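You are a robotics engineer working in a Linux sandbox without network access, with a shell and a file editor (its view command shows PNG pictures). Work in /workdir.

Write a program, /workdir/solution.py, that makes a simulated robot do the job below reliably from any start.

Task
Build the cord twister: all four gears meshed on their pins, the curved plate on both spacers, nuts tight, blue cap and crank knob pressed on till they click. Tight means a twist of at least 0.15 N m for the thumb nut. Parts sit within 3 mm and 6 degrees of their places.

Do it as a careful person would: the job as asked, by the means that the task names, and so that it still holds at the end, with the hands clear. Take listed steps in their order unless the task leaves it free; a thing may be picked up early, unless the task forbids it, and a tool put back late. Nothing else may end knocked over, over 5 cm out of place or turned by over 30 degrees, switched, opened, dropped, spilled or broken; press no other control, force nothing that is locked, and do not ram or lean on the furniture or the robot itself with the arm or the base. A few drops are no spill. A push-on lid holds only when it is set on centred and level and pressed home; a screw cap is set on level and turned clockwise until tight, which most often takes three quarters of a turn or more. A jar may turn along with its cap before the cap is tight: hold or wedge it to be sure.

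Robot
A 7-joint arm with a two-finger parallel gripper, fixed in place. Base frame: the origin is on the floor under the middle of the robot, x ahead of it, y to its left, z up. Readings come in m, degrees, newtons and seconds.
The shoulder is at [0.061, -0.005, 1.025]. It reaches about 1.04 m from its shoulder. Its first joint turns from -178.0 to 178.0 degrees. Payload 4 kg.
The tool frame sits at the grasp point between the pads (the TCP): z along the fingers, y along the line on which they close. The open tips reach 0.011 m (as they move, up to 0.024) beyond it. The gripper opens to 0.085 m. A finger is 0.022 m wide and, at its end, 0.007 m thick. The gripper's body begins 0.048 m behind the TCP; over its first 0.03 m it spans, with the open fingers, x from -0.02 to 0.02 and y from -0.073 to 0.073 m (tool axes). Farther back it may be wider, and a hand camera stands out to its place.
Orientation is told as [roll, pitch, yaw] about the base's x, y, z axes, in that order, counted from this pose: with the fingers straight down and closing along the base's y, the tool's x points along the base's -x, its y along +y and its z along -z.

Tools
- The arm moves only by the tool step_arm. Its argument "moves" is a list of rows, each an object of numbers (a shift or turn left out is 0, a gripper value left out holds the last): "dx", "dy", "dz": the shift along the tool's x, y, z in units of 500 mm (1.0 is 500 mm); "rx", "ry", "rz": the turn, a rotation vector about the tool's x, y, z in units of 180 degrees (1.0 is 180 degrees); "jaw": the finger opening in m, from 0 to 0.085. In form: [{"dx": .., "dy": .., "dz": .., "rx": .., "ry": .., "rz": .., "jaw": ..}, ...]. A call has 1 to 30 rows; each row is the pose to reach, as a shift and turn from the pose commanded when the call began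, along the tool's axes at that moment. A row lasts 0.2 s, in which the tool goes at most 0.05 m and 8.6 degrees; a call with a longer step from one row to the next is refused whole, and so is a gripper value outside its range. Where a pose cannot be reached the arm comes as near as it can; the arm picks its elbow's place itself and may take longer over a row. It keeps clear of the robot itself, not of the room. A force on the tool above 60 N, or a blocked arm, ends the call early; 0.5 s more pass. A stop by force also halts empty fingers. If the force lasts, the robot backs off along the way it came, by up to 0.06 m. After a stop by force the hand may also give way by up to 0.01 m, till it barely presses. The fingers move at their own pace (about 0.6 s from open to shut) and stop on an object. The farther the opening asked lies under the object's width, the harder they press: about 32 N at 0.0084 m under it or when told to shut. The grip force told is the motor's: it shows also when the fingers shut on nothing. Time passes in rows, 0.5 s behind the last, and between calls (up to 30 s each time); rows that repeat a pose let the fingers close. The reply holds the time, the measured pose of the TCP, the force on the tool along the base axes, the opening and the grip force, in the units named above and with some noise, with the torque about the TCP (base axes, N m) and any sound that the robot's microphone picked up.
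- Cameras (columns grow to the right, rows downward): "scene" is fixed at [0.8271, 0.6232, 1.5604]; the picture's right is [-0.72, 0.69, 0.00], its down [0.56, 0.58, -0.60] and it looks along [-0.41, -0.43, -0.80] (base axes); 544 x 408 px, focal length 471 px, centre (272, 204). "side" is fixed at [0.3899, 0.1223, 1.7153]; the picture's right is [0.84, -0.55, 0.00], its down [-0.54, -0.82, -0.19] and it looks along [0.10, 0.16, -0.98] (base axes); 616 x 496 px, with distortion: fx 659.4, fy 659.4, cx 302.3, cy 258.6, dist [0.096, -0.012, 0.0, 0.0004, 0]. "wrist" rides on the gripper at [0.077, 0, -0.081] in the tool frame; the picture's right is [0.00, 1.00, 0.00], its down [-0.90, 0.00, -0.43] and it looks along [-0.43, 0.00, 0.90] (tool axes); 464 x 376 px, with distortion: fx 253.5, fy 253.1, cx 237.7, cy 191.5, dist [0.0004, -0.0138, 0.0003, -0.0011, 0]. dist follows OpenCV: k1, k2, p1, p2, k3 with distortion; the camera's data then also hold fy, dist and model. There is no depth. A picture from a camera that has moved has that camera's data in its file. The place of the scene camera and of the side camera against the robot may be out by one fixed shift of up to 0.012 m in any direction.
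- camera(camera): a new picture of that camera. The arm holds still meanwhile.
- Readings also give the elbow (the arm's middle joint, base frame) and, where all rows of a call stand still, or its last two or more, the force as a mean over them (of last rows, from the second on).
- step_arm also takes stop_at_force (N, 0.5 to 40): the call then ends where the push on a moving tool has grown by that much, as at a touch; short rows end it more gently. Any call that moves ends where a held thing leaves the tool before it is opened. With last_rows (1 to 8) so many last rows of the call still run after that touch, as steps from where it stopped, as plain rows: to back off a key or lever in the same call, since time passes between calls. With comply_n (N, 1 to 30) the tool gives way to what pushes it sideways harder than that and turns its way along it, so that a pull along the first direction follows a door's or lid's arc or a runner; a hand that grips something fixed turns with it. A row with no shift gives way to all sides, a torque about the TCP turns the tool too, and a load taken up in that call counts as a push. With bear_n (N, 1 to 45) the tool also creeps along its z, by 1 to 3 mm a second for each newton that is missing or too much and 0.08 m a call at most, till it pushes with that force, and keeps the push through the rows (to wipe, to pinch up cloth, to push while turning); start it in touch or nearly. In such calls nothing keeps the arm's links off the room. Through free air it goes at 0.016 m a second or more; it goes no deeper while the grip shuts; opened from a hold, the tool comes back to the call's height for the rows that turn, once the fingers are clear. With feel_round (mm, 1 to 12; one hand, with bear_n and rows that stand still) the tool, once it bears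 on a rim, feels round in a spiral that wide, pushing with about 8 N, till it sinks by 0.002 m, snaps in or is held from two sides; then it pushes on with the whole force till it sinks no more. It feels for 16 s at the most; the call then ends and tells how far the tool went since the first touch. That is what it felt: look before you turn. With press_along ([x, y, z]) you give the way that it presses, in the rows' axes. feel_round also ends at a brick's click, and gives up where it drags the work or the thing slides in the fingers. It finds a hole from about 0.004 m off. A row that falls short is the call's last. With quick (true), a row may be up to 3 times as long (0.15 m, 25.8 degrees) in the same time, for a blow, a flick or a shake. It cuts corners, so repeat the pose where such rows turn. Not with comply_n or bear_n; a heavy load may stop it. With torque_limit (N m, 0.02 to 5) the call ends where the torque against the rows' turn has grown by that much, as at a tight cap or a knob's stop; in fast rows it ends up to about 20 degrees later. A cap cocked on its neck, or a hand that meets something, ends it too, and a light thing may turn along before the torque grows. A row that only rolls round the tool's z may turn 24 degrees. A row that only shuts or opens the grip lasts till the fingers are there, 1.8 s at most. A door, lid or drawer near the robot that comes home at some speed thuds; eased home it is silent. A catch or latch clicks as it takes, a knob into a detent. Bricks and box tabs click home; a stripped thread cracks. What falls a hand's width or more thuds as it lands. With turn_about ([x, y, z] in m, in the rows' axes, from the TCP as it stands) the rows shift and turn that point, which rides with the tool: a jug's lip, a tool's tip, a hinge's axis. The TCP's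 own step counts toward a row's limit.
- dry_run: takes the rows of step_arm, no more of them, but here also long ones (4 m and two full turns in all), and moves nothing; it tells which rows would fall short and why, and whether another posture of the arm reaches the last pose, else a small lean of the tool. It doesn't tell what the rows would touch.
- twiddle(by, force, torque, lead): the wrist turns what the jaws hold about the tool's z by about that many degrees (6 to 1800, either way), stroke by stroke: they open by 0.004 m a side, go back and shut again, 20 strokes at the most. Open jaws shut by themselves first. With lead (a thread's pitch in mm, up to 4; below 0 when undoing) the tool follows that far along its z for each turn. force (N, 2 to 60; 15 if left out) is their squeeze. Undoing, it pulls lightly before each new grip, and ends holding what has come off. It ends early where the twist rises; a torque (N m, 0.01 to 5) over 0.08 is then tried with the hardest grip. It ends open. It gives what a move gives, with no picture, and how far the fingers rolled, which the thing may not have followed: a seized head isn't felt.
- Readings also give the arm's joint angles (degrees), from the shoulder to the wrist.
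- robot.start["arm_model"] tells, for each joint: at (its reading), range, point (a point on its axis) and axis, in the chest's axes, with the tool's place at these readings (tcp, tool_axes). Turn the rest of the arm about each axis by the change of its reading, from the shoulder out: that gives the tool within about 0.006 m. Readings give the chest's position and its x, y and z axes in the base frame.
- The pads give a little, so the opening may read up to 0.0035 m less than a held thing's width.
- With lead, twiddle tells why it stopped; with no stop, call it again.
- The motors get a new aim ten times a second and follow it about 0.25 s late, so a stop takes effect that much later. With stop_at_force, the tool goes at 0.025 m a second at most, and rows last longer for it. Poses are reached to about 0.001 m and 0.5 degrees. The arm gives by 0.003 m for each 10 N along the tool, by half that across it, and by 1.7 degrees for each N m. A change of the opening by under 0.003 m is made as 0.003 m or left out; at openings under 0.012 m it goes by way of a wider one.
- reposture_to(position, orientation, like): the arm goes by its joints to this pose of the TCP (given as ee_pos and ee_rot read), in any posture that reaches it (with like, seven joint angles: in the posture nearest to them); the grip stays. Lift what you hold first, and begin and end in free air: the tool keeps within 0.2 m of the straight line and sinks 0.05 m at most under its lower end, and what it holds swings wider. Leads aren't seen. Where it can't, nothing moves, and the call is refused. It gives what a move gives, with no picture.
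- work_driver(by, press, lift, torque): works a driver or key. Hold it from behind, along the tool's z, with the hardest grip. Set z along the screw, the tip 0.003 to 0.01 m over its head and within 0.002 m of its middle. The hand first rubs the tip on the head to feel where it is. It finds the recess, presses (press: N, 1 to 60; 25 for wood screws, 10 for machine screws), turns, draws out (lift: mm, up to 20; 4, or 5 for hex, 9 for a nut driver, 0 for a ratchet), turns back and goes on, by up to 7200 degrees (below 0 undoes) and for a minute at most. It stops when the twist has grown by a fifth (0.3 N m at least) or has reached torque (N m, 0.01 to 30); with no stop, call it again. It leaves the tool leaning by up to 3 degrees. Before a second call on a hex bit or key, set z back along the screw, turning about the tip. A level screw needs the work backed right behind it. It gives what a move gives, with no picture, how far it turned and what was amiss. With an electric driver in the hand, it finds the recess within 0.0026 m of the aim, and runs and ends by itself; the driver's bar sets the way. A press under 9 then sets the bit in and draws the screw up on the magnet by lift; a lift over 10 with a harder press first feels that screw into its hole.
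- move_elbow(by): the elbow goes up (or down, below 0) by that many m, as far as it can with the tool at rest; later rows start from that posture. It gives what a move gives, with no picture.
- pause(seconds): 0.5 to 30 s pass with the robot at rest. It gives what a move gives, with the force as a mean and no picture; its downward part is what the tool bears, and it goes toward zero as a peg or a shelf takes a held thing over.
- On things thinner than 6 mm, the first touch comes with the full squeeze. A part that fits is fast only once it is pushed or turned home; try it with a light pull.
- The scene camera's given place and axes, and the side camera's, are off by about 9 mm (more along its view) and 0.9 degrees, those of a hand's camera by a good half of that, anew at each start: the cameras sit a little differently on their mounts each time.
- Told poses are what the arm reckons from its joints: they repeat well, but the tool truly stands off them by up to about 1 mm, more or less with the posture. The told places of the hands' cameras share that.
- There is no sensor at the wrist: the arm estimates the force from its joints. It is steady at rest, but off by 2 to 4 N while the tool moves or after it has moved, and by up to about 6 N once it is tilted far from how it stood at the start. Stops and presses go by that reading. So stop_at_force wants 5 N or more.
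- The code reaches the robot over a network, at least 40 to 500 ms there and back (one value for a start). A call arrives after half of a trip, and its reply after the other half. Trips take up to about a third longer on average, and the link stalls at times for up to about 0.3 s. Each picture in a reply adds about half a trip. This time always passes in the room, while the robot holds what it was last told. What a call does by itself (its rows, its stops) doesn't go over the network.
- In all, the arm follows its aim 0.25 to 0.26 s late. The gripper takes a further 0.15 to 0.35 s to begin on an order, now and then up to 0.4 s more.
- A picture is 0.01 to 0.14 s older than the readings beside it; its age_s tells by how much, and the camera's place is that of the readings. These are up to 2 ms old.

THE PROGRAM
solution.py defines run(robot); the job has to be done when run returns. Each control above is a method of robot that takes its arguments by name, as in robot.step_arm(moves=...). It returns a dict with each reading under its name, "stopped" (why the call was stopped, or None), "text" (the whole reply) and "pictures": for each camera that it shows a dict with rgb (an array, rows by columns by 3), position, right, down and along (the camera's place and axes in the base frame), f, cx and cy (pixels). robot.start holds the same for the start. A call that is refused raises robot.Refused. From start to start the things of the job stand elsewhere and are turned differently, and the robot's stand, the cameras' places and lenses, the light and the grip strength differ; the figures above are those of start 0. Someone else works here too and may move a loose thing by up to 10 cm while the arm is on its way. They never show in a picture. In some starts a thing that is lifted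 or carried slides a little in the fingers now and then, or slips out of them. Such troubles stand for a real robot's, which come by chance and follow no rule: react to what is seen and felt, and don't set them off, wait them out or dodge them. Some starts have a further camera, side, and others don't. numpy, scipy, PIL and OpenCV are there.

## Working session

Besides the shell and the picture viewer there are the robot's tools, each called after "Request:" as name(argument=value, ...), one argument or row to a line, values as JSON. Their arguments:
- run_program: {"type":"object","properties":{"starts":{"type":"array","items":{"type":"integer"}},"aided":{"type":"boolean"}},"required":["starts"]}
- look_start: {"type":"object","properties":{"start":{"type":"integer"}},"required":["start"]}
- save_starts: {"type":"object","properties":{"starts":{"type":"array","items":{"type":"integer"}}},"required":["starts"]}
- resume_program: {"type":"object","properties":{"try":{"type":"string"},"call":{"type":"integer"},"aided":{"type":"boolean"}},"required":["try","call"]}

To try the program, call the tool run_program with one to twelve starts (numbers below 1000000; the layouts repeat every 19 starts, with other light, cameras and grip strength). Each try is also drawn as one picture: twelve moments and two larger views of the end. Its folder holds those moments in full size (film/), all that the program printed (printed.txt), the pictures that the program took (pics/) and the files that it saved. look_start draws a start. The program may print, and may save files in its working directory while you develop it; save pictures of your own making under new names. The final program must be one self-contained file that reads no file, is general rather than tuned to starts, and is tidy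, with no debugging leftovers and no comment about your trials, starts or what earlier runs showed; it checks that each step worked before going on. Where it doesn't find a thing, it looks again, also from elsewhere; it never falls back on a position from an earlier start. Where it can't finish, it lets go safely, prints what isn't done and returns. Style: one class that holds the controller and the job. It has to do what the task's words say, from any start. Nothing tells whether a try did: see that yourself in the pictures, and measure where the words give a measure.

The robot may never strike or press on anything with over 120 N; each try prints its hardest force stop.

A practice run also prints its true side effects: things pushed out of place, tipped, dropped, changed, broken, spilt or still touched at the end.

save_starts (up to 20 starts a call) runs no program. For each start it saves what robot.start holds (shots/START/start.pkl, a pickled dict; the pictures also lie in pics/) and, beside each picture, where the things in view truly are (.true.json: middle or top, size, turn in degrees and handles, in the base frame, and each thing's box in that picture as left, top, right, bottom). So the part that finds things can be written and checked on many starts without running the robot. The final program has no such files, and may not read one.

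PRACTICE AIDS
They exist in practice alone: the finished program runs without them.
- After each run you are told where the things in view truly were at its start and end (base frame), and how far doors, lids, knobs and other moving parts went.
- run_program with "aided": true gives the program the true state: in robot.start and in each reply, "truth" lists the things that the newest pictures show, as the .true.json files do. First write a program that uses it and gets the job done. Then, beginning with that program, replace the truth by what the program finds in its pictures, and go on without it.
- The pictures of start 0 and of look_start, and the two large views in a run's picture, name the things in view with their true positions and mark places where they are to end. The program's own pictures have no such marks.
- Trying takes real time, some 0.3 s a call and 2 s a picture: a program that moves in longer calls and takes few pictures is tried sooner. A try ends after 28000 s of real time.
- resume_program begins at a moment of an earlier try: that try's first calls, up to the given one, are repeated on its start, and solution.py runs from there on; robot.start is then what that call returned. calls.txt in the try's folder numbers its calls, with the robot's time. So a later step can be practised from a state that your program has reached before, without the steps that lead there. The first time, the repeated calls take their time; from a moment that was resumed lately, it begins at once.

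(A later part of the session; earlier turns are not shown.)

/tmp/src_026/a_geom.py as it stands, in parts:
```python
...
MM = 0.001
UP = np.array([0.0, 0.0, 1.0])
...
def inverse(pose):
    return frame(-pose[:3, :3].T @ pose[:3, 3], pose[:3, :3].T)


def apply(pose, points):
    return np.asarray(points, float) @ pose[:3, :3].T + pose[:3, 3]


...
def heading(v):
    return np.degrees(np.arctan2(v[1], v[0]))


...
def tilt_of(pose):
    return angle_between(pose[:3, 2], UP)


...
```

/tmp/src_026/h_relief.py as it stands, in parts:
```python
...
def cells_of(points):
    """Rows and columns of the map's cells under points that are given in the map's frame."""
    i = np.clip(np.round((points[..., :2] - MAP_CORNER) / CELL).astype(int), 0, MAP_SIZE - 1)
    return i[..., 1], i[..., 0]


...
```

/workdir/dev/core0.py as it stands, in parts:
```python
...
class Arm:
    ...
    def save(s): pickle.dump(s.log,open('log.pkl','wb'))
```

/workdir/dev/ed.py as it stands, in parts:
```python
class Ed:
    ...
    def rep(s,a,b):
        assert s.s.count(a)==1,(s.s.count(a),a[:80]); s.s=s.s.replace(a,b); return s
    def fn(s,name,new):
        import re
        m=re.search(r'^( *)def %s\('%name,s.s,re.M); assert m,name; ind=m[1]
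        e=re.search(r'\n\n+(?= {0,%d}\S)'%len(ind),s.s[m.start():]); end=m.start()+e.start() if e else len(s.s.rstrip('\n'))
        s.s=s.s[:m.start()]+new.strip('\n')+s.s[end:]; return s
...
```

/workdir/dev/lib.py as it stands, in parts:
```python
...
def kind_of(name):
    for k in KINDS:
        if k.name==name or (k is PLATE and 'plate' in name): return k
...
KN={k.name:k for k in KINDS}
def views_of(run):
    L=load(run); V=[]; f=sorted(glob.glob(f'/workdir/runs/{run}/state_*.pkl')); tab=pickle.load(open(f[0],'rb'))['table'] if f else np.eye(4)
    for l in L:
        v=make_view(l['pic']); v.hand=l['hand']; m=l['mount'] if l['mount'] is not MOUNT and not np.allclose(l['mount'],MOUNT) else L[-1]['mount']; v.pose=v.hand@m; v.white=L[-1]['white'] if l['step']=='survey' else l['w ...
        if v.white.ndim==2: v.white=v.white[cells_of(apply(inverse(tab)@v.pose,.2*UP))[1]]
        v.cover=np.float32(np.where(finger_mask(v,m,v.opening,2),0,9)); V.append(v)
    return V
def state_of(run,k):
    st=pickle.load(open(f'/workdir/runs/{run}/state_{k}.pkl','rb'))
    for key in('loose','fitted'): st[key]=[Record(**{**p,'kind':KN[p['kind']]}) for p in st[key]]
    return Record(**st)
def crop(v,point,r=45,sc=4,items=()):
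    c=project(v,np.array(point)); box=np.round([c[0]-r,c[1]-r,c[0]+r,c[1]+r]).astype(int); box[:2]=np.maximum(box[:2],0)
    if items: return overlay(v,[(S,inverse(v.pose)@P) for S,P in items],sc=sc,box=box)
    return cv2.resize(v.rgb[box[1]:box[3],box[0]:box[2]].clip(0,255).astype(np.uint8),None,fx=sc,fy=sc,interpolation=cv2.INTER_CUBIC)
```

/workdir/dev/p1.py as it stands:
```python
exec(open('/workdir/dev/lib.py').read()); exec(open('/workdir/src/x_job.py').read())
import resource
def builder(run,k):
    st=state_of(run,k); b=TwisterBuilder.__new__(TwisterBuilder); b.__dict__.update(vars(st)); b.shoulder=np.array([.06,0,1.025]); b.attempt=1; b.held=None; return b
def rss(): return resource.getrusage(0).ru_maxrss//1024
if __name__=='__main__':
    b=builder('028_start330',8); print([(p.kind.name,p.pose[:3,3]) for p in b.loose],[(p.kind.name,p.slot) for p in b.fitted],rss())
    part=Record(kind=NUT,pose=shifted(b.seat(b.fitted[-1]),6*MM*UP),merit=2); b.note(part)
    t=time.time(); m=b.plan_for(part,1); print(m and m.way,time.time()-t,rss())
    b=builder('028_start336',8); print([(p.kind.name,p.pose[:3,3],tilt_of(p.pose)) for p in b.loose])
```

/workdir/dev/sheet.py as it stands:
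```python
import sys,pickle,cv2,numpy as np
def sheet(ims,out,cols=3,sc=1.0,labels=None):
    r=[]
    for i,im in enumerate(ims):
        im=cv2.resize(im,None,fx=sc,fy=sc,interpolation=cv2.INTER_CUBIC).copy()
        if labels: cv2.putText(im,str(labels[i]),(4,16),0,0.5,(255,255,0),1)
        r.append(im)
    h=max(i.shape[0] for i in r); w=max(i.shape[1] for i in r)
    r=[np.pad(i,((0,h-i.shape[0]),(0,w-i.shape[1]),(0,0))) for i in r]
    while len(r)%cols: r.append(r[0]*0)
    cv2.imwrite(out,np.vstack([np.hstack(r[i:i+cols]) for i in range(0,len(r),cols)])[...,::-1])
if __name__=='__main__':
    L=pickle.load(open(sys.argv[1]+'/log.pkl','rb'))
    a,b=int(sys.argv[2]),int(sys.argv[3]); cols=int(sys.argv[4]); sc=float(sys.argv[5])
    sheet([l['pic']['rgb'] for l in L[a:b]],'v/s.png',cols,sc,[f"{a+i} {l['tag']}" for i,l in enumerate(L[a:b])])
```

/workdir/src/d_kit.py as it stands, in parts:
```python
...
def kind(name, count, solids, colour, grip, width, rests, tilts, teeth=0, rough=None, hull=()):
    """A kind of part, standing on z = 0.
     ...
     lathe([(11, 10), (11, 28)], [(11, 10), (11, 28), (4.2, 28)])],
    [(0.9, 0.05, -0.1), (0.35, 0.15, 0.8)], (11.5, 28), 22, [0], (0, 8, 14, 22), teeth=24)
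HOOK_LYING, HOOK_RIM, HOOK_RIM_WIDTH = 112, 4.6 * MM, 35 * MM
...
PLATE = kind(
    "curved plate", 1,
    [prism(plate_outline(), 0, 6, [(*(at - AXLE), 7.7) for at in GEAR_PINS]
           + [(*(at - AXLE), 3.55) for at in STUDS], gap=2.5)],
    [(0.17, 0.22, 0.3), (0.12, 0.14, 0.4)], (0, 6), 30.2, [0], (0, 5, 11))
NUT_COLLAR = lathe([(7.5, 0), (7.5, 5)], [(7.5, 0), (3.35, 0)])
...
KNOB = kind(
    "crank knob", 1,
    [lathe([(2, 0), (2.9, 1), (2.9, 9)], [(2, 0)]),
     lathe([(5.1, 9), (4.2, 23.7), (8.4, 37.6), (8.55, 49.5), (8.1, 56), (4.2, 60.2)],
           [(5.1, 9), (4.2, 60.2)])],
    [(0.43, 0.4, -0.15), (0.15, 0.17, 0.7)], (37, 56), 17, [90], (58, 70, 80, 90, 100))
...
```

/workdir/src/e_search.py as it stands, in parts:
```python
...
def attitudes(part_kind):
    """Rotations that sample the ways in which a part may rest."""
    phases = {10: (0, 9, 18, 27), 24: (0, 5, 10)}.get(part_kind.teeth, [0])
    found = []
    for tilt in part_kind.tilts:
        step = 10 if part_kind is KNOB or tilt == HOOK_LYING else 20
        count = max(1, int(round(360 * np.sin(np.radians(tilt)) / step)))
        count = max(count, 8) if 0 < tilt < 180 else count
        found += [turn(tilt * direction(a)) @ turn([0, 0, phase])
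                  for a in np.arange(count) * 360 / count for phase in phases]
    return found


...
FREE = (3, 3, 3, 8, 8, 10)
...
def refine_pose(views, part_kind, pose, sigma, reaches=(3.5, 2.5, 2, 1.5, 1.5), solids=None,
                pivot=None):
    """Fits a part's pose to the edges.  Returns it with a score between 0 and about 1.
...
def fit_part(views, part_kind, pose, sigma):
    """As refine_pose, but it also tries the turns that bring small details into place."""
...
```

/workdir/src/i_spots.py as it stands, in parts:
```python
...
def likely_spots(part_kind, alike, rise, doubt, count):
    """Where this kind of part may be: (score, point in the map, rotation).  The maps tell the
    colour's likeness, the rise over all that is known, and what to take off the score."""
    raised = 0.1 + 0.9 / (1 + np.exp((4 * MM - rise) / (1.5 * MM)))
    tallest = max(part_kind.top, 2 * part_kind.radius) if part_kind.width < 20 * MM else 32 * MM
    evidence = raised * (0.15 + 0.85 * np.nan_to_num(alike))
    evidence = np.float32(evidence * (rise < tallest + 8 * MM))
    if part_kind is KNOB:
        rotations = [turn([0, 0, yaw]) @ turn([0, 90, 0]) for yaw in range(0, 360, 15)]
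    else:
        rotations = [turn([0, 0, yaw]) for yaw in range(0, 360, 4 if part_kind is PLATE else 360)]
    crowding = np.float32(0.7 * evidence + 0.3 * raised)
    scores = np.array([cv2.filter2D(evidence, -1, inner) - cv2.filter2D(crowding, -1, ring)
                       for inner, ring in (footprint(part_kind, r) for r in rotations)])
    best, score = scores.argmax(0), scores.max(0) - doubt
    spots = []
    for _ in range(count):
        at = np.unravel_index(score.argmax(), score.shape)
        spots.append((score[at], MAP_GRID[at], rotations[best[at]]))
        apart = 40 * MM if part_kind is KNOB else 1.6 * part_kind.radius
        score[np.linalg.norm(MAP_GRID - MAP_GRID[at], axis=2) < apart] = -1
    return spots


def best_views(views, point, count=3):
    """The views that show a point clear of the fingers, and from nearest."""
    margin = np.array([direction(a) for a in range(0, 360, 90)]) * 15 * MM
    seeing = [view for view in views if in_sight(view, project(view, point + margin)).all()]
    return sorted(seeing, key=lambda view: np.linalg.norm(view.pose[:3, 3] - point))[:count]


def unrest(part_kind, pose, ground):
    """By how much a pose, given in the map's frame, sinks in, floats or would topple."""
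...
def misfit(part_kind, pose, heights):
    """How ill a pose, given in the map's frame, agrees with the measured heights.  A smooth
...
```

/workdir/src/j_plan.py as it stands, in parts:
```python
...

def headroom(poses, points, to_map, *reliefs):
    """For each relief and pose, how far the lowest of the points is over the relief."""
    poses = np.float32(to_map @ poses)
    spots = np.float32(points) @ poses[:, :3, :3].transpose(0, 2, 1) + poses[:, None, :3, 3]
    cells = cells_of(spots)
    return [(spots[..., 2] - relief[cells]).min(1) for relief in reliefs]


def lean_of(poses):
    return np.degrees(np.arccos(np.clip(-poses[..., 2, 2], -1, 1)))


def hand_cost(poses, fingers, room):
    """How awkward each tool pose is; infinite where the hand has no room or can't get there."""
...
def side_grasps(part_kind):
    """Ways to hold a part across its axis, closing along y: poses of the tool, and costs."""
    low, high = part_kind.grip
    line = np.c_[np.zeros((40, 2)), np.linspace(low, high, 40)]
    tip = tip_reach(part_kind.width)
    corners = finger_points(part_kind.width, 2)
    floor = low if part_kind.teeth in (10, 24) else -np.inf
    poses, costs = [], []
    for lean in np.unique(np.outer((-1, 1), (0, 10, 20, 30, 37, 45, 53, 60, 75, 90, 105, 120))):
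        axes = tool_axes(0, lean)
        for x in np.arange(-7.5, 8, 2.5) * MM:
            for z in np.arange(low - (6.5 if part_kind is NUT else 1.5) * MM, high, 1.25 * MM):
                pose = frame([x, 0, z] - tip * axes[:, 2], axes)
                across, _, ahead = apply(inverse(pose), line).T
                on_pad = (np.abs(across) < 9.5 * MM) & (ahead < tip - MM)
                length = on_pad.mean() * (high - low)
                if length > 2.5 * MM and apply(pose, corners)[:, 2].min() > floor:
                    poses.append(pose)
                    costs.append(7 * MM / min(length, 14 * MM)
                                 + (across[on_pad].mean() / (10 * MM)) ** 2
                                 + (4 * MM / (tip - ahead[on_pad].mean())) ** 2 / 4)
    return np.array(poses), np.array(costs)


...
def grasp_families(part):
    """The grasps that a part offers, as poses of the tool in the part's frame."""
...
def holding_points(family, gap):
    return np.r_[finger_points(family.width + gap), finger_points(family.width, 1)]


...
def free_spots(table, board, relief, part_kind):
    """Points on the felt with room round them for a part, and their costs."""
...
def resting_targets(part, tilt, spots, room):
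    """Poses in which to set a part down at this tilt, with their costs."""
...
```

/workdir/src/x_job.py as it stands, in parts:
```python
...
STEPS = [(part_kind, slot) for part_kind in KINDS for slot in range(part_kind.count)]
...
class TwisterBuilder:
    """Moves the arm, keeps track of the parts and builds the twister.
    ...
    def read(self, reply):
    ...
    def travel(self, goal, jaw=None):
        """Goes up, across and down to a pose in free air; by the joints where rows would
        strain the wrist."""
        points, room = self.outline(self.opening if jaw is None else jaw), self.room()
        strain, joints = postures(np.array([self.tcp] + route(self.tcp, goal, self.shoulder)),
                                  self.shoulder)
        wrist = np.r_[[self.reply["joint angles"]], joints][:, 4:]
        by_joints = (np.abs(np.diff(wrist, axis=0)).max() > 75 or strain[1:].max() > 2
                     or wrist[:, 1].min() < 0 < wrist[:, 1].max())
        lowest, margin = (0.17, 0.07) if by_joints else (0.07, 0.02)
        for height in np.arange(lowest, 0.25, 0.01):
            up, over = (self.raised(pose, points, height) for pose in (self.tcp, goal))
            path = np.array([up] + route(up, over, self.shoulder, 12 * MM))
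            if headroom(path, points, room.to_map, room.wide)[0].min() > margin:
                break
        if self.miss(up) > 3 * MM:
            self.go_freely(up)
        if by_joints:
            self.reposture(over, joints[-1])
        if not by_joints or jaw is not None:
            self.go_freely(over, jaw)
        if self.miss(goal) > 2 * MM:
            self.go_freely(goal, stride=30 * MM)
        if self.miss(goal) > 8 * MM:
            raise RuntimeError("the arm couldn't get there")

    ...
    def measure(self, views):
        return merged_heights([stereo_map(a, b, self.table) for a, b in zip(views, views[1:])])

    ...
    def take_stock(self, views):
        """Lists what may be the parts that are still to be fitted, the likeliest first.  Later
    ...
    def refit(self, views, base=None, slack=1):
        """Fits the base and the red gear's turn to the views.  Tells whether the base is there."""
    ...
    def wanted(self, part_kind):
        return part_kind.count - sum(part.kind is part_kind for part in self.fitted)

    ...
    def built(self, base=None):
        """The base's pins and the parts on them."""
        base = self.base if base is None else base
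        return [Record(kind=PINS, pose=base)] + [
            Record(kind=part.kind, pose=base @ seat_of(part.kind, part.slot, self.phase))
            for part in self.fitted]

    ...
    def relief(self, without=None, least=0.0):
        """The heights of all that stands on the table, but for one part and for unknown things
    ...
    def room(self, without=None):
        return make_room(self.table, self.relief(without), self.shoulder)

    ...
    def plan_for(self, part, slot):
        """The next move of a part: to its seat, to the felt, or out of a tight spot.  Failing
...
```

```bash
cd /workdir; cat dev/g3.py dev/g1.py dev/g7.py dev/ed.py dev/hl.sh; for s in 328 331 334 335 325; do echo == $s; cat runs/028_start$s/printed.txt | cut -c1-100 | uniq -c; done
```

```text
exec(open('/workdir/dev/lib.py').read())
from PIL import Image
V=views_of('027_start318'); ims=[]
for last in (7,48):
    P=V[last].l['found'][1]; c=apply(P,[0,0,.02])
    for i in (last-2,last-1,last): ims.append(crop(V[i],c,50,4,[(HOOK_GEAR.solids,P)]))
for i in (49,72,73):
    P=V[i].l['found'][1]; c=apply(P,[0,0,.02]); ims.append(crop(V[i],c,70,3,[(HOOK_GEAR.solids,P)]))
ims=[cv2.resize(i,(400,400)) for i in ims]
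Image.fromarray(np.vstack([np.hstack(ims[k:k+3]) for k in (0,3,6)])).save('/workdir/v/a.png')
st=state_of('027_start318',4)
built=[Record(kind=PINS,pose=st.base)]+[Record(kind=p.kind,pose=st.base@seat_of(p.kind,p.slot,st.phase)) for p in st.fitted]
likely=sum([[p for p in st.loose if p.kind is K][:K.count-sum(q.kind is K for q in st.fitted)] for K in KINDS],[])
print([(p.kind.name,(p.pose[:3,3]*1e3).round()) for p in likely])
g=ground_of(st.table,st.board,st.base); known=relief_of(st.table,built+likely,g); cl=clutter_of(st.heights,known)
im=np.vstack([np.nan_to_num(st.heights),known,cl]); im=cv2.applyColorMap(np.uint8(np.clip(im/.08,0,1)*255),cv2.COLORMAP_TURBO)
cv2.imwrite('/workdir/v/b.png',cv2.resize(im,None,fx=2,fy=2,interpolation=cv2.INTER_NEAREST)); print(im.shape)
exec(open('/workdir/dev/lib.py').read())
V=views_of('026_start318')
P=np.array([.669,.274,.778])
ims=[crop(V[i],P,50,4) for i in (85,86,87,141,138,140)]
T=[t for t in V[86].l['truth'] if 'hook' in t['name']]; print(T)
sheet(ims,'/workdir/v/a.png') if False else None
from PIL import Image
ims=[cv2.resize(i,(400,400)) for i in ims]
Image.fromarray(np.vstack([np.hstack(ims[:3]),np.hstack(ims[3:])])).save('/workdir/v/a.png')
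# first-survey stock against the truth
exec(open('/workdir/dev/lib.py').read())
exec(open('/workdir/src/x_job.py').read())
import types
for run in sys.argv[1:]:
    V=views_of(run); st=state_of(run,0); W=[v for v in V if v.l['tag']=='sweep'][:13]
    T={}
    for v in W:
        for t in v.l['truth'] or []:
            if kind_of(t['name']) and not any(k[0]==t['name'] and np.linalg.norm(np.array(k[1])-t['centre'])<.004 for k in T): T[(t['name'],tuple(t['centre']))]=t
    b=TwisterBuilder.__new__(TwisterBuilder); b.__dict__.update(vars(st)); b.attempt=0; b.fitted=[]
    b.aligned=lambda v:(setattr(v,'white',b.white[cells_of(apply(inverse(b.table)@v.pose,.2*UP))[1]]),v)[1]
    rec=[]; _ls=likely_spots
    def likely_spots(K,*a):
        S=_ls(K,*a); rec.append((K,S)); return S
    t0=time.time(); b.take_stock(W); likely_spots=_ls; out=[]
    for t in T.values():
        K=kind_of(t['name']); c=np.array(t['centre']); L=[p for p in b.loose if p.kind is K]
        d=[np.linalg.norm((apply(p.pose,[0,.0254,0] if K is PLATE else [0,0,K.top/2])-c)[:2]) for p in L]
        k=int(np.argmin(d)) if d else -1
        if k<0 or d[k]>.012 or k>=K.count:
            S=[s for Q,s in rec if Q is K][0]; ds=[np.linalg.norm((apply(b.table,s[1])-c)[:2]) for s in S]; j=int(np.argmin(ds))
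            out.append('%s@%d,%d t%s rank%d d%.0f spot#%d m%.2f d%.0f'%(K.name[-9:],*(apply(inverse(b.table),c)[:2]*1e3),t.get('tilt'),k,d[k]*1e3 if d else 0,j,S[j][0],ds[j]*1e3))
    print(run,'%.0fs'%(time.time()-t0),' | '.join(out),flush=True)
class Ed:
    def __init__(s,name): s.p='/workdir/'+name; s.s=open(s.p).read()
    def rep(s,a,b):
        assert s.s.count(a)==1,(s.s.count(a),a[:80]); s.s=s.s.replace(a,b); return s
    def fn(s,name,new):
        import re
        m=re.search(r'^( *)def %s\('%name,s.s,re.M); assert m,name; ind=m[1]
        e=re.search(r'\n\n+(?= {0,%d}\S)'%len(ind),s.s[m.start():]); end=m.start()+e.start() if e else len(s.s.rstrip('\n'))
        s.s=s.s[:m.start()]+new.strip('\n')+s.s[end:]; return s
    def __enter__(s): return s
    def __exit__(s,t,*a):
        if not t: open(s.p,'w').write(s.s)
#!/bin/bash
/workdir/dev/lg.sh $1 $2 $3 ${4:-150} | grep -v ' \. \| gap [0-9-]*\.[0-9] \['
== 328
      1 big red gear: test drop of the big red gear
      8 big red gear: no big red gear was found that can be taken
      1 Not done, as the big red gear couldn't be fitted. Still to be fitted: big red gear, white hook gear,
== 331
      1 big red gear: test drop of the big red gear
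      8 big red gear: no big red gear was found that can be taken
      1 Not done, as the big red gear couldn't be fitted. Still to be fitted: big red gear, white hook gear,
== 334
      2 white hook gear: test drop of the white hook gear
      2 black spacer: test drop of the black spacer
      1 curved plate: test drop of the curved plate
      8 curved plate: no curved plate was found that can be taken
      1 Not done, as the curved plate couldn't be fitted. Still to be fitted: curved plate, thumb nut, thumb
== 335
      1 big red gear: test drop of the big red gear
      1 white hook gear: test drop of the white hook gear
      1 black spacer: test drop of the black spacer
      1 curved plate: test drop of the curved plate
      8 curved plate: no curved plate was found that can be taken
      1 Not done, as the curved plate couldn't be fitted. Still to be fitted: curved plate, thumb nut, thumb
== 325
      1 white hook gear: test drop of the white hook gear
      1 white hook gear: the white hook gear isn't where it was
      1 white hook gear: test drop of the white hook gear
      7 white hook gear: the white hook gear isn't where it was
      2 white hook gear: no white hook gear was found that can be taken
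      1 white hook gear: the white hook gear isn't where it was
      2 white hook gear: no white hook gear was found that can be taken
      1 Not done, as the white hook gear couldn't be fitted. Still to be fitted: white hook gear, black spac
```

```bash
cd /workdir; export OMP_NUM_THREADS=1; cat > dev/p2.py <<'E'
exec(open('/workdir/dev/lib.py').read())
from PIL import Image
rows=[]
for run,key,near in (('328','red',None),('331','red',None),('334','plate',None),('335','plate',None),('325','hook',(.58,.463))):
    V=views_of('028_start'+run); W=[v for v in V if v.l['tag']=='sweep'][-13:]
    T=[t for v in W for t in v.l['truth'] or [] if key in t['name'] and 'centre' in t]
    t=T[-1] if near is None else min(T,key=lambda t:np.linalg.norm(np.array(t['centre'][:2])-near))
    b=W[-1].l['base']; print(run,t,apply(inverse(b),t['centre'])*1e3)
    B=sorted(W,key=lambda v:np.linalg.norm(v.pose[:3,3]-t['centre']))[:4]
    ims=[cv2.resize(crop(v,t['centre'],85 if key!='hook' else 50,2),(360,360)) for v in B]; rows.append(np.hstack(ims))
    del V,W,B
Image.fromarray(np.vstack(rows)).save('/workdir/v/a.png')
E
python3 dev/p2.py
```

```text
328 {'name': 'big red gear', 'centre': [0.295, 0.541, 0.816], 'size': [0.077, 0.077, 0.028], 'yaw': -126.0, 'tilt': 40, 'foot_top_z': [0.77, 0.861]} [-23.22  -0.54  34.64]
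331 {'name': 'big red gear', 'centre': [0.457, 0.429, 0.814], 'size': [0.077, 0.077, 0.028], 'yaw': -177.0, 'tilt': 32, 'foot_top_z': [0.773, 0.855]} [-30.19 -15.2   34.04]
334 {'name': 'curved keeper plate', 'centre': [0.663, 0.285, 0.777], 'size': [0.136, 0.086, 0.006], 'yaw': -136.0, 'tilt': 20, 'foot_top_z': [0.758, 0.795]} [-2.2  81.48 -4.77]
335 {'name': 'curved keeper plate', 'centre': [0.619, 0.249, 0.775], 'size': [0.136, 0.086, 0.006], 'yaw': -101.0, 'tilt': 15, 'foot_top_z': [0.752, 0.799]} [106.02  18.66  -5.13]
325 {'name': 'white hook gear', 'centre': [0.58, 0.463, 0.766], 'size': [0.035, 0.034, 0.046], 'yaw': 72.0, 'tilt': 122, 'foot_top_z': [0.735, 0.797]} [-16.58  95.53 -15.91]
```

View /workdir/v/a.png

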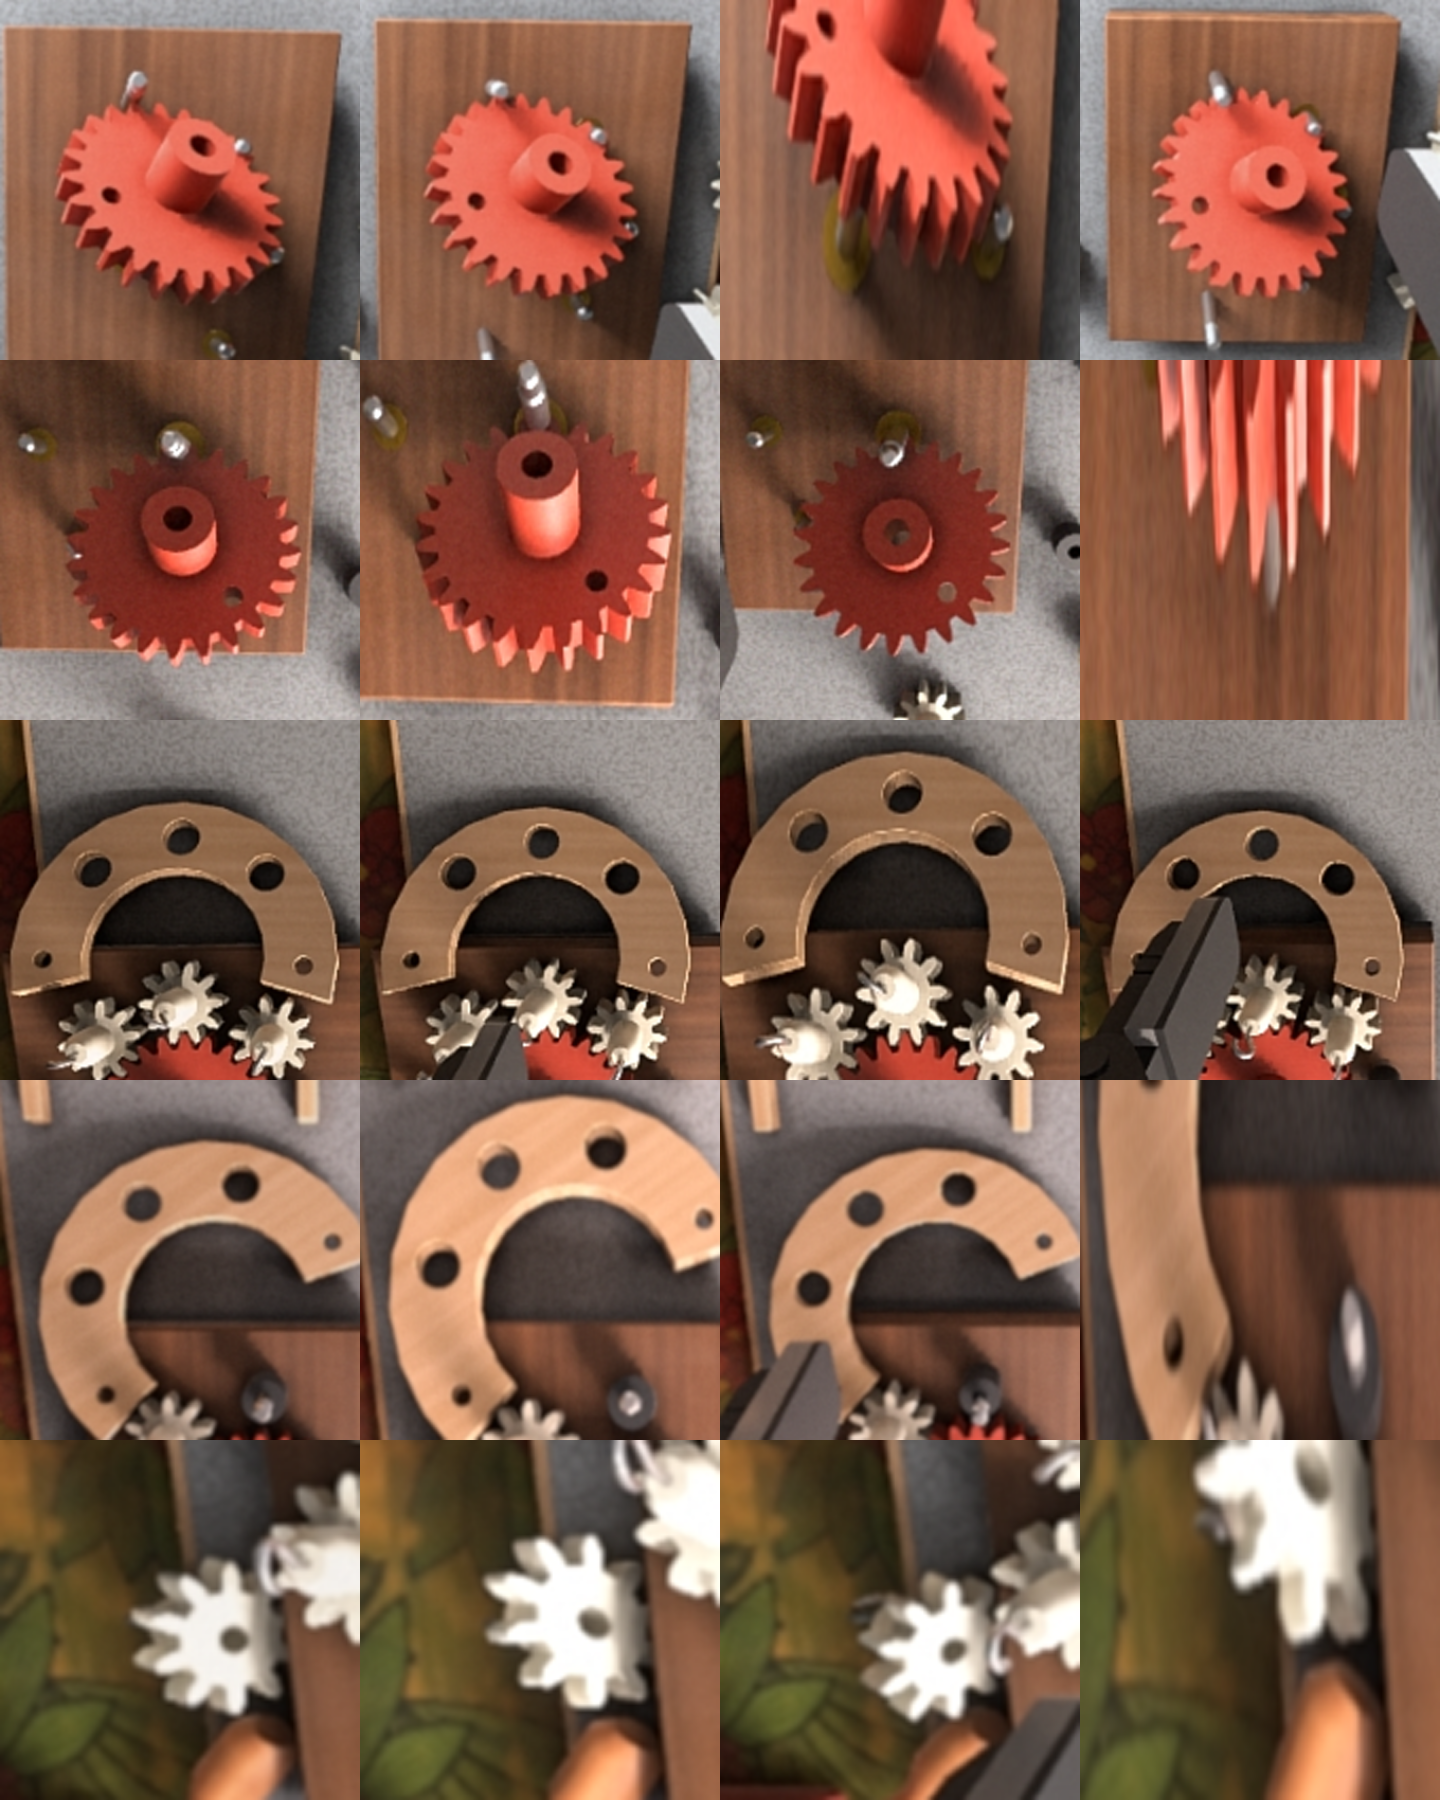

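```bash
cd /workdir; export OMP_NUM_THREADS=1; cp -r src /tmp/src_028; cat > dev/p3.py <<'E'
# replay surveys after drops: p3.py RUN [survey indices]
exec(open('/workdir/dev/lib.py').read()); exec(open('/workdir/src/x_job.py').read())
import resource
def surveys(V):
    S=[];cur=[]
    for v in V:
        if v.l['tag']=='sweep': cur.append(v)
        if len(cur)==13: S.append(cur); cur=[]
    return S
def builder_at(run,W,attempt=1):
    st=state_of(run,0); b=TwisterBuilder.__new__(TwisterBuilder); b.__dict__.update(vars(st)); b.shoulder=np.array([.06,0,1.025]); b.attempt=attempt; b.held=None
    l=W[-1].l; b.base,b.phase=l['base'],l['phase']; b.fitted=[Record(kind=KN[n],slot=s) for n,s in l['fitted']]
    b.aligned=lambda v:(setattr(v,'white',b.white[cells_of(apply(inverse(b.table)@v.pose,.2*UP))[1]]),v)[1]
    b.heights=b.measure(W); b.refit(best_views(W,b.base[:3,3])); return b
def truths(W):
    T={}
    for v in W:
        for t in v.l['truth'] or []:
            if kind_of(t['name']) and 'centre' in t and not any(k[0]==t['name'] and np.linalg.norm(np.array(k[1])-t['centre'])<.006 for k in T): T[(t['name'],tuple(t['centre']))]=t
    return list(T.values())
def centre(p): return apply(p.pose,[0,.0254,.003] if p.kind is PLATE else [0,0,p.kind.top/2])
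def report(b,W,plan=True):
    rec=[]; g=globals(); _ls=g['likely_spots']
    def ls(K,*a): S=_ls(K,*a); rec.append((K,S)); return S
    g['likely_spots']=ls; t0=time.time(); b.take_stock(W); g['likely_spots']=_ls; out=['%.0fs'%(time.time()-t0)]
    K=STEPS[len(b.fitted)][0]
    for t in truths(W):
        Q=kind_of(t['name']); c=np.array(t['centre'])
        if any(p.kind is Q and np.linalg.norm((centre(p)-c)[:2])<.004 for p in b.built()[1:]): continue
        L=[p for p in b.loose if p.kind is Q]; d=[np.linalg.norm(centre(p)-c) for p in L]; k=int(np.argmin(d)) if d else -1
        bad=k<0 or d[k]>.008 or k>=b.wanted(Q)
        if bad or Q is K:
            S=[s for q,s in rec if q is Q][0]; ds=[np.linalg.norm((apply(b.table,s[1])-c)[:2]) for s in S] or [9]; j=int(np.argmin(ds))
            o='%s%s@%d,%d t%s rank%d d%.0f'%('!!'*int(bad),Q.name[-6:],*(apply(inverse(b.table),c)[:2]*1e3),t.get('tilt'),k,d[k]*1e3 if d else 0)+(' spot#%d m%.2f d%.0f'%(j,S[j][0],ds[j]*1e3) if S else '')
            if k>=0: o+=' s%.2f t%.0f'%(L[k].score,tilt_of(L[k].pose))
            if not bad and plan:
                m=b.plan_for(L[k],STEPS[len(b.fitted)][1]); o+=' => '+('%s c%.1f t%.0f %d>%d'%(m.way,m.cost,tilt_of(m.target),lean_of(m.start@m.grasp),lean_of(m.target@m.grasp)) if m else 'NOPLAN')
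            out.append(o)
    return ' | '.join(out)
if __name__=='__main__':
    for a in sys.argv[1:]:
        run,*idx=a.split(':'); V=views_of(run); S=surveys(V)
        for i in map(int,idx) if idx else range(1,len(S)):
            b=builder_at(run,S[i]); print(run,i,report(b,S[i]),'rss',resource.getrusage(0).ru_maxrss//1024,flush=True)
        del V,S
E
cat > /tmp/e.py <<'E'
exec(open('/workdir/dev/ed.py').read())
with Ed('src/d_kit.py') as e:
    e.rep("(11.5, 28), 22, [0], (0, 8, 14, 22), teeth=24)","(11.5, 28), 22, [0], (0, 8, 14, 22, 32, 42, 52),\n    teeth=24)")
    e.rep("30.2, [0], (0, 5, 11))","30.2, [0], (0, 5, 11, 17, 23, 30))")
with Ed('src/e_search.py') as e:
    e.rep("step = 10 if part_kind is KNOB or tilt == HOOK_LYING else 20","step = 10 if part_kind.radius > 30 * MM or part_kind is KNOB or tilt == HOOK_LYING else 20")
with Ed('src/i_spots.py') as e:
    e.rep("if part_kind.width < 20 * MM else 32 * MM","if part_kind.width < 20 * MM else 32 * MM\n    tallest += 30 * MM if part_kind.radius > 30 * MM else 0")
with Ed('src/j_plan.py') as e:
    e.fn('headroom','''
def headroom(poses, points, to_map, *reliefs):
    """For each relief and pose, how far the lowest of the points is over the relief."""
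    gaps = []
    for batch in np.array_split(np.float32(to_map @ poses), len(poses) // 100 + 1):
        spots = np.float32(points) @ batch[:, :3, :3].transpose(0, 2, 1) + batch[:, None, :3, 3]
        cells = cells_of(spots)
        gaps.append([(spots[..., 2] - relief[cells]).min(1) for relief in reliefs])
    return np.hstack(gaps)
''')
    e.rep("""    for lean in np.unique(np.outer((-1, 1), (0, 10, 20, 30, 37, 45, 53, 60, 75, 90, 105, 120))):
""","""    leans = (0, 10, 20, 30, 37, 45, 53, 60, 75, 90, 105, 120, 135, 150)
    for lean in np.unique(np.outer((-1, 1), leans)):
""")
E
python3 /tmp/e.py; python3 dev/p1.py; (python3 dev/p3.py 028_start328:1:2:3 028_start334:-1:-2:-3 028_start336:-1 > /tmp/o1 2>&1 &  python3 dev/p3.py 028_start331:1:2:3 028_start335:-1:-2:-3 028_start325:-1:-2:-3 > /tmp/o2 2>&1; wait); cat /tmp/o1 /tmp/o2
```

```text
[('blue hub cap', array([0.41, 0.61, 0.75])), ('crank knob', array([0.28, 0.43, 0.76])), ('thumb nut', array([0.42, 0.52, 0.76])), ('crank knob', array([0.93, 0.26, 0.75])), ('thumb nut', array([0.79, 0.2 , 0.76]))] [('big red gear', 0), ('white hook gear', 0), ('white hook gear', 1), ('white hook gear', 2), ('black spacer', 0), ('black spacer', 1), ('curved plate', 0), ('thumb nut', 0)] 213
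fit 0.694659948348999 213
[('thumb nut', array([0.71, 0.23, 0.77]), np.float64(179.99981328495434)), ('blue hub cap', array([0.36, 0.4 , 0.76]), np.float64(0.0001115572154216257)), ('crank knob', array([0.34, 0.49, 0.76]), np.float64(90.00000273689041)), ('thumb nut', array([0.42, 0.52, 0.76]), np.float64(1.8191590511038928e-05)), ('thumb nut', array([0.36, 0.38, 0.76]), np.float64(57.03644945260807))]
028_start328 1 32s | d gear@-20,2 t40 rank0 d1 spot#1 m0.65 d8 s0.62 t40 => fit c0.9 t0 19>19 rss 690
028_start328 2 32s | d gear@-20,2 t40 rank0 d1 spot#0 m0.65 d9 s0.64 t40 => fit c0.9 t0 19>19 rss 712
028_start328 3 32s | d gear@-20,2 t40 rank0 d1 spot#1 m0.62 d6 s0.64 t40 => fit c0.9 t0 19>19 rss 712
028_start334 -1 13s | !! plate@69,41 t20 rank-1 d0 spot#0 m0.42 d26 rss 1277
028_start334 -2 14s | !! plate@69,41 t20 rank-1 d0 spot#0 m0.42 d26 rss 1278
028_start334 -3 14s |  plate@69,41 t20 rank0 d2 spot#0 m0.37 d26 s0.53 t14 => fit c2.2 t0 14>0 rss 1278
028_start336 -1 11s | mb nut@177,21 t180 rank0 d1 spot#0 m0.79 d1 s0.85 t180 => NOPLAN rss 1413
028_start331 1 38s | d gear@-18,-13 t32 rank0 d1 spot#1 m0.55 d2 s0.63 t32 => fit c0.8 t0 21>10 rss 727
028_start331 2 36s | d gear@-18,-13 t32 rank0 d1 spot#0 m0.56 d1 s0.49 t32 => fit c0.8 t0 22>10 rss 750
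028_start331 3 36s | d gear@-18,-13 t32 rank0 d1 spot#1 m0.58 d2 s0.35 t33 => fit c0.8 t0 22>10 rss 750
028_start335 -1 14s | !! plate@111,25 t15 rank0 d19 spot#0 m0.63 d25 s0.31 t0 rss 1221
028_start335 -2 15s | !! plate@111,25 t15 rank0 d16 spot#0 m0.65 d25 s0.29 t0 rss 1221
028_start335 -3 13s | !! plate@111,25 t15 rank0 d15 spot#0 m0.61 d25 s0.30 t8 rss 1221
028_start325 -1 26s | k gear@-25,120 t122 rank0 d1 spot#0 m0.65 d16 s0.78 t121 => NOPLAN rss 1357
028_start325 -2 29s | k gear@-25,120 t122 rank0 d1 spot#0 m0.57 d16 s0.87 t122 => NOPLAN rss 1357
028_start325 -3 28s | k gear@-25,120 t122 rank0 d2 spot#0 m0.55 d16 s0.74 t123 => NOPLAN rss 1357
```

```bash
cd /workdir; export OMP_NUM_THREADS=1; cat > dev/p4.py <<'E'
__name__='x'; exec(open('/workdir/dev/p3.py').read())
from PIL import Image
run=sys.argv[1]; V=views_of(run); S=surveys(V); W=S[int(sys.argv[2])]; del V,S
b=builder_at(run,W); calls=[]; _id=identify
def identify(*a): calls.append(a); return _id(*a)
b.take_stock(W); identify=_id
views,K,spot,rotation,site,slack=[c for c in calls if c[1] is PLATE][0]
t=[t for t in truths(W) if 'plate' in t['name']][0]; print(t,heading(rotation[:,0]))
_sp=search_poses
def search_poses(*a):
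    global found; found=_sp(*a); print(len(a[2]),a[3]); return found
p=identify(views,K,spot,rotation,site,slack); tm=inverse(site.table); ims=[]
for sc,pose in found[:14]:
    q,s=fit_part(views,K,pose,FREE); q2,s2=refine_pose(views,K,pose,(3,3,4,8,8,10),(7,5,3.5,2.5,2,1.5,1.5))
    print('%.3f t%.0f az%.0f yaw%.0f'%(sc,tilt_of(pose),heading(pose[:3,2]),heading(pose[:3,0])),(centre(Record(kind=K,pose=pose))-t['centre'])*1e3,'mis %.2f unrest %.1f'%(misfit(K,tm@pose,site.heights),unrest(K,tm@pose,site.ground)*1e3),'-> %.2f t%.0f'%(s,tilt_of(q)),'-> %.2f t%.0f az%.0f'%(s2,tilt_of(q2),heading(q2[:3,2])),(centre(Record(kind=K,pose=q2))-t['centre'])*1e3,'mis %.2f unrest %.1f'%(misfit(K,tm@q2,site.heights),unrest(K,tm@q2,site.ground)*1e3))
E
(python3 dev/p4.py 028_start335 -1 > /tmp/o1 2>&1 & python3 dev/p4.py 028_start334 -1 > /tmp/o2 2>&1; wait); cat /tmp/o1 /tmp/o2
```

```text
{'name': 'curved keeper plate', 'centre': [0.619, 0.249, 0.775], 'size': [0.136, 0.086, 0.006], 'yaw': -101.0, 'tilt': 15, 'foot_top_z': [0.752, 0.799]} -104.00000000000001
180 (0.012, 0.012, np.float32(0.03919125))
0.584 t0 az0 yaw-107 [-7.45 -4.9  17.73] mis 0.20 unrest 0.0 -> 0.44 t2 -> 0.48 t5 az-94 [-4.55 -3.58 10.72] mis 0.18 unrest 0.0
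0.581 t0 az0 yaw-104 [-7.09 -3.62 17.73] mis 0.20 unrest 0.0 -> 0.40 t4 -> 0.50 t9 az-66 [-3.09 -2.21  7.69] mis 0.18 unrest 0.0
0.576 t0 az0 yaw-101 [-5.6  -3.52 20.1 ] mis 0.21 unrest 0.0 -> 0.40 t1 -> 0.40 t2 az-44 [-5.29 -2.33 17.17] mis 0.20 unrest 0.0
0.564 t5 az-0 yaw-104 [-8.38 -4.82 21.47] mis 0.22 unrest 0.0 -> 0.38 t6 -> 0.47 t5 az-34 [-5.07 -3.46 15.49] mis 0.20 unrest 0.0
0.562 t5 az45 yaw-104 [-7.13 -4.85 26.03] mis 0.22 unrest 0.0 -> 0.43 t4 -> 0.46 t4 az3 [-5.09 -3.5  17.95] mis 0.20 unrest 0.0
0.558 t5 az-0 yaw-101 [-6.9  -4.72 21.44] mis 0.22 unrest 0.0 -> 0.32 t3 -> 0.39 t3 az-33 [-5.67 -2.56 18.04] mis 0.21 unrest 0.0
0.558 t5 az45 yaw-107 [-7.48 -4.93 22.57] mis 0.21 unrest 0.0 -> 0.45 t1 -> 0.46 t1 az-38 [-5.37 -4.06 16.72] mis 0.20 unrest 0.0
0.555 t5 az-0 yaw-107 [-7.54 -6.1  21.5 ] mis 0.22 unrest 0.0 -> 0.42 t1 -> 0.46 t1 az-55 [-5.47 -4.26 16.59] mis 0.20 unrest 0.0
0.547 t5 az-45 yaw-104 [-8.35 -5.96 20.52] mis 0.22 unrest 0.0 -> 0.37 t7 -> 0.47 t5 az-32 [-5.24 -3.67 16.11] mis 0.21 unrest 0.0
0.544 t5 az45 yaw-101 [-6.84 -3.56 25.94] mis 0.22 unrest 0.0 -> 0.37 t4 -> 0.38 t3 az16 [-5.98 -2.64 20.85] mis 0.21 unrest 0.0
0.541 t11 az-0 yaw-101 [-8.46 -4.72 28.2 ] mis 0.22 unrest 0.0 -> 0.37 t9 -> 0.41 t7 az4 [-6.89 -3.89 23.68] mis 0.22 unrest 0.0
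0.538 t5 az-45 yaw-101 [-8.06 -5.86 19.4 ] mis 0.22 unrest 0.0 -> 0.30 t4 -> 0.34 t3 az-66 [-7.01 -3.14 19.46] mis 0.22 unrest 0.0
0.537 t5 az90 yaw-107 [-7.45 -6.07 25.43] mis 0.21 unrest 0.0 -> 0.41 t3 -> 0.46 t1 az6 [-5.42 -4.12 17.69] mis 0.20 unrest 0.0
0.537 t11 az-0 yaw-104 [-8.74 -6.02 25.88] mis 0.22 unrest 2.2 -> 0.37 t8 -> 0.46 t5 az-14 [-5.76 -3.89 18.53] mis 0.21 unrest 0.0
{'name': 'curved keeper plate', 'centre': [0.663, 0.285, 0.777], 'size': [0.136, 0.086, 0.006], 'yaw': -136.0, 'tilt': 20, 'foot_top_z': [0.758, 0.795]} -136.0
180 (0.012, 0.012, np.float32(0.043888815))
0.591 t11 az-0 yaw-138 [-4.32  7.48 -5.61] mis 0.10 unrest 18.8 -> 0.16 t10 -> 0.17 t7 az-14 [-5.29  6.41 -4.91] mis 0.10 unrest 14.9
0.588 t23 az-13 yaw-137 [-4.41  4.25  2.94] mis 0.16 unrest 12.0 -> 0.18 t22 -> 0.25 t19 az-19 [-4.36  0.97  4.14] mis 0.13 unrest 5.9
0.583 t23 az-13 yaw-134 [-4.69  1.56  7.4 ] mis 0.14 unrest 6.8 -> 0.26 t21 -> 0.57 t18 az-31 [-0.64 -0.02 -0.9 ] mis 0.02 unrest 5.2
0.582 t5 az-0 yaw-136 [-4.31  5.98 -6.19] mis 0.11 unrest 17.7 -> 0.19 t8 -> 0.25 t5 az10 [-3.24  2.24 -3.16] mis 0.10 unrest 14.3
0.581 t5 az-45 yaw-139 [-6.49  3.95 -4.47] mis 0.09 unrest 17.5 -> 0.16 t2 -> 0.24 t5 az-29 [-4.09  1.5  -1.12] mis 0.09 unrest 13.3
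0.581 t0 az0 yaw-136 [-4.24  4.78 -4.57] mis 0.11 unrest 20.4 -> 0.21 t1 -> 0.47 t11 az-47 [-0.75  0.72 -4.42] mis 0.07 unrest 7.5
0.576 t5 az-0 yaw-139 [-5.28  3.88 -2.53] mis 0.09 unrest 14.1 -> 0.20 t4 -> 0.36 t11 az-42 [-1.63  0.49 -2.26] mis 0.04 unrest 4.9
0.576 t0 az0 yaw-139 [-5.22  2.68  1.36] mis 0.13 unrest 14.5 -> 0.29 t6 -> 0.56 t18 az-46 [-0.71 -0.06  0.8 ] mis 0.00 unrest 0.0
0.576 t17 az8 yaw-138 [-5.81  8.6  -6.73] mis 0.09 unrest 26.5 -> 0.14 t16 -> 0.16 t12 az0 [-6.9   7.92 -6.76] mis 0.12 unrest 21.0
0.571 t5 az-45 yaw-136 [-4.31  6.05 -6.87] mis 0.13 unrest 19.9 -> 0.17 t7 -> 0.43 t9 az-48 [-0.58  1.38 -6.91] mis 0.12 unrest 10.7
0.571 t11 az-0 yaw-135 [-5.76  7.18 -7.02] mis 0.12 unrest 20.2 -> 0.18 t11 -> 0.19 t13 az-6 [-5.99  6.24 -5.01] mis 0.09 unrest 17.7
0.570 t17 az-25 yaw-135 [-7.58  1.61  2.23] mis 0.06 unrest 6.0 -> 0.18 t16 -> 0.26 t22 az-15 [-4.84  1.4   2.51] mis 0.14 unrest 10.6
0.570 t5 az45 yaw-139 [-6.41  3.89 -0.92] mis 0.12 unrest 13.8 -> 0.19 t6 -> 0.23 t7 az13 [-4.63  1.85  2.21] mis 0.11 unrest 10.1
0.566 t5 az-90 yaw-136 [-4.24  4.85 -2.63] mis 0.09 unrest 19.1 -> 0.24 t9 -> 0.51 t15 az-59 [-0.51  0.81 -3.76] mis 0.05 unrest 9.3
```

```bash
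cd /workdir; export OMP_NUM_THREADS=1; cat > dev/p5.py <<'E'
__name__='x'; exec(open('/workdir/dev/p1.py').read())
b=builder('028_start336',8); part=b.loose[0]; room=b.room(part); spots=free_spots(b.table,b.board,room.bare,part.kind); print(len(spots))
for f in grasp_families(part):
    here=part.pose@f.poses; ok=(np.abs(here[:,2,1])<.33)&(lean_of(here)<62); c=hand_cost(here[ok],holding_points(f,f.gap),room)
    L=np.round(lean_of(here[ok])); print({l:(int((L==l).sum()),int(np.isfinite(c[L==l]).sum())) for l in np.unique(L)})
    tg,tc=resting_targets(part,90,spots,room); print(np.isfinite(tc).sum(),len(tc))
    there=tg[0]@f.poses; us=(np.abs(there[ok][:,2,1])<.33)&(lean_of(there[ok])<62)&np.isfinite(c); print(us.sum(),np.unique(np.round(lean_of(there[ok][us]))))
print(part.pose, tg[0])
E
python3 dev/p5.py
```

```text
10
{np.float64(30.0): (1440, 148), np.float64(45.0): (1440, 62), np.float64(60.0): (1584, 47)}
99 180
0 []
{np.float64(30.0): (1440, 194), np.float64(45.0): (1440, 76), np.float64(60.0): (1584, 61)}
99 180
0 []
[[ 0.97 -0.24  0.    0.71]
 [-0.24 -0.97  0.    0.23]
 [ 0.   -0.   -1.    0.77]
 [ 0.    0.    0.    1.  ]] [[ 0.18  0.27  0.95  0.59]
 [-0.51 -0.79  0.32  0.17]
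 [ 0.84 -0.54  0.    0.77]
 [ 0.    0.    0.    1.  ]]
```

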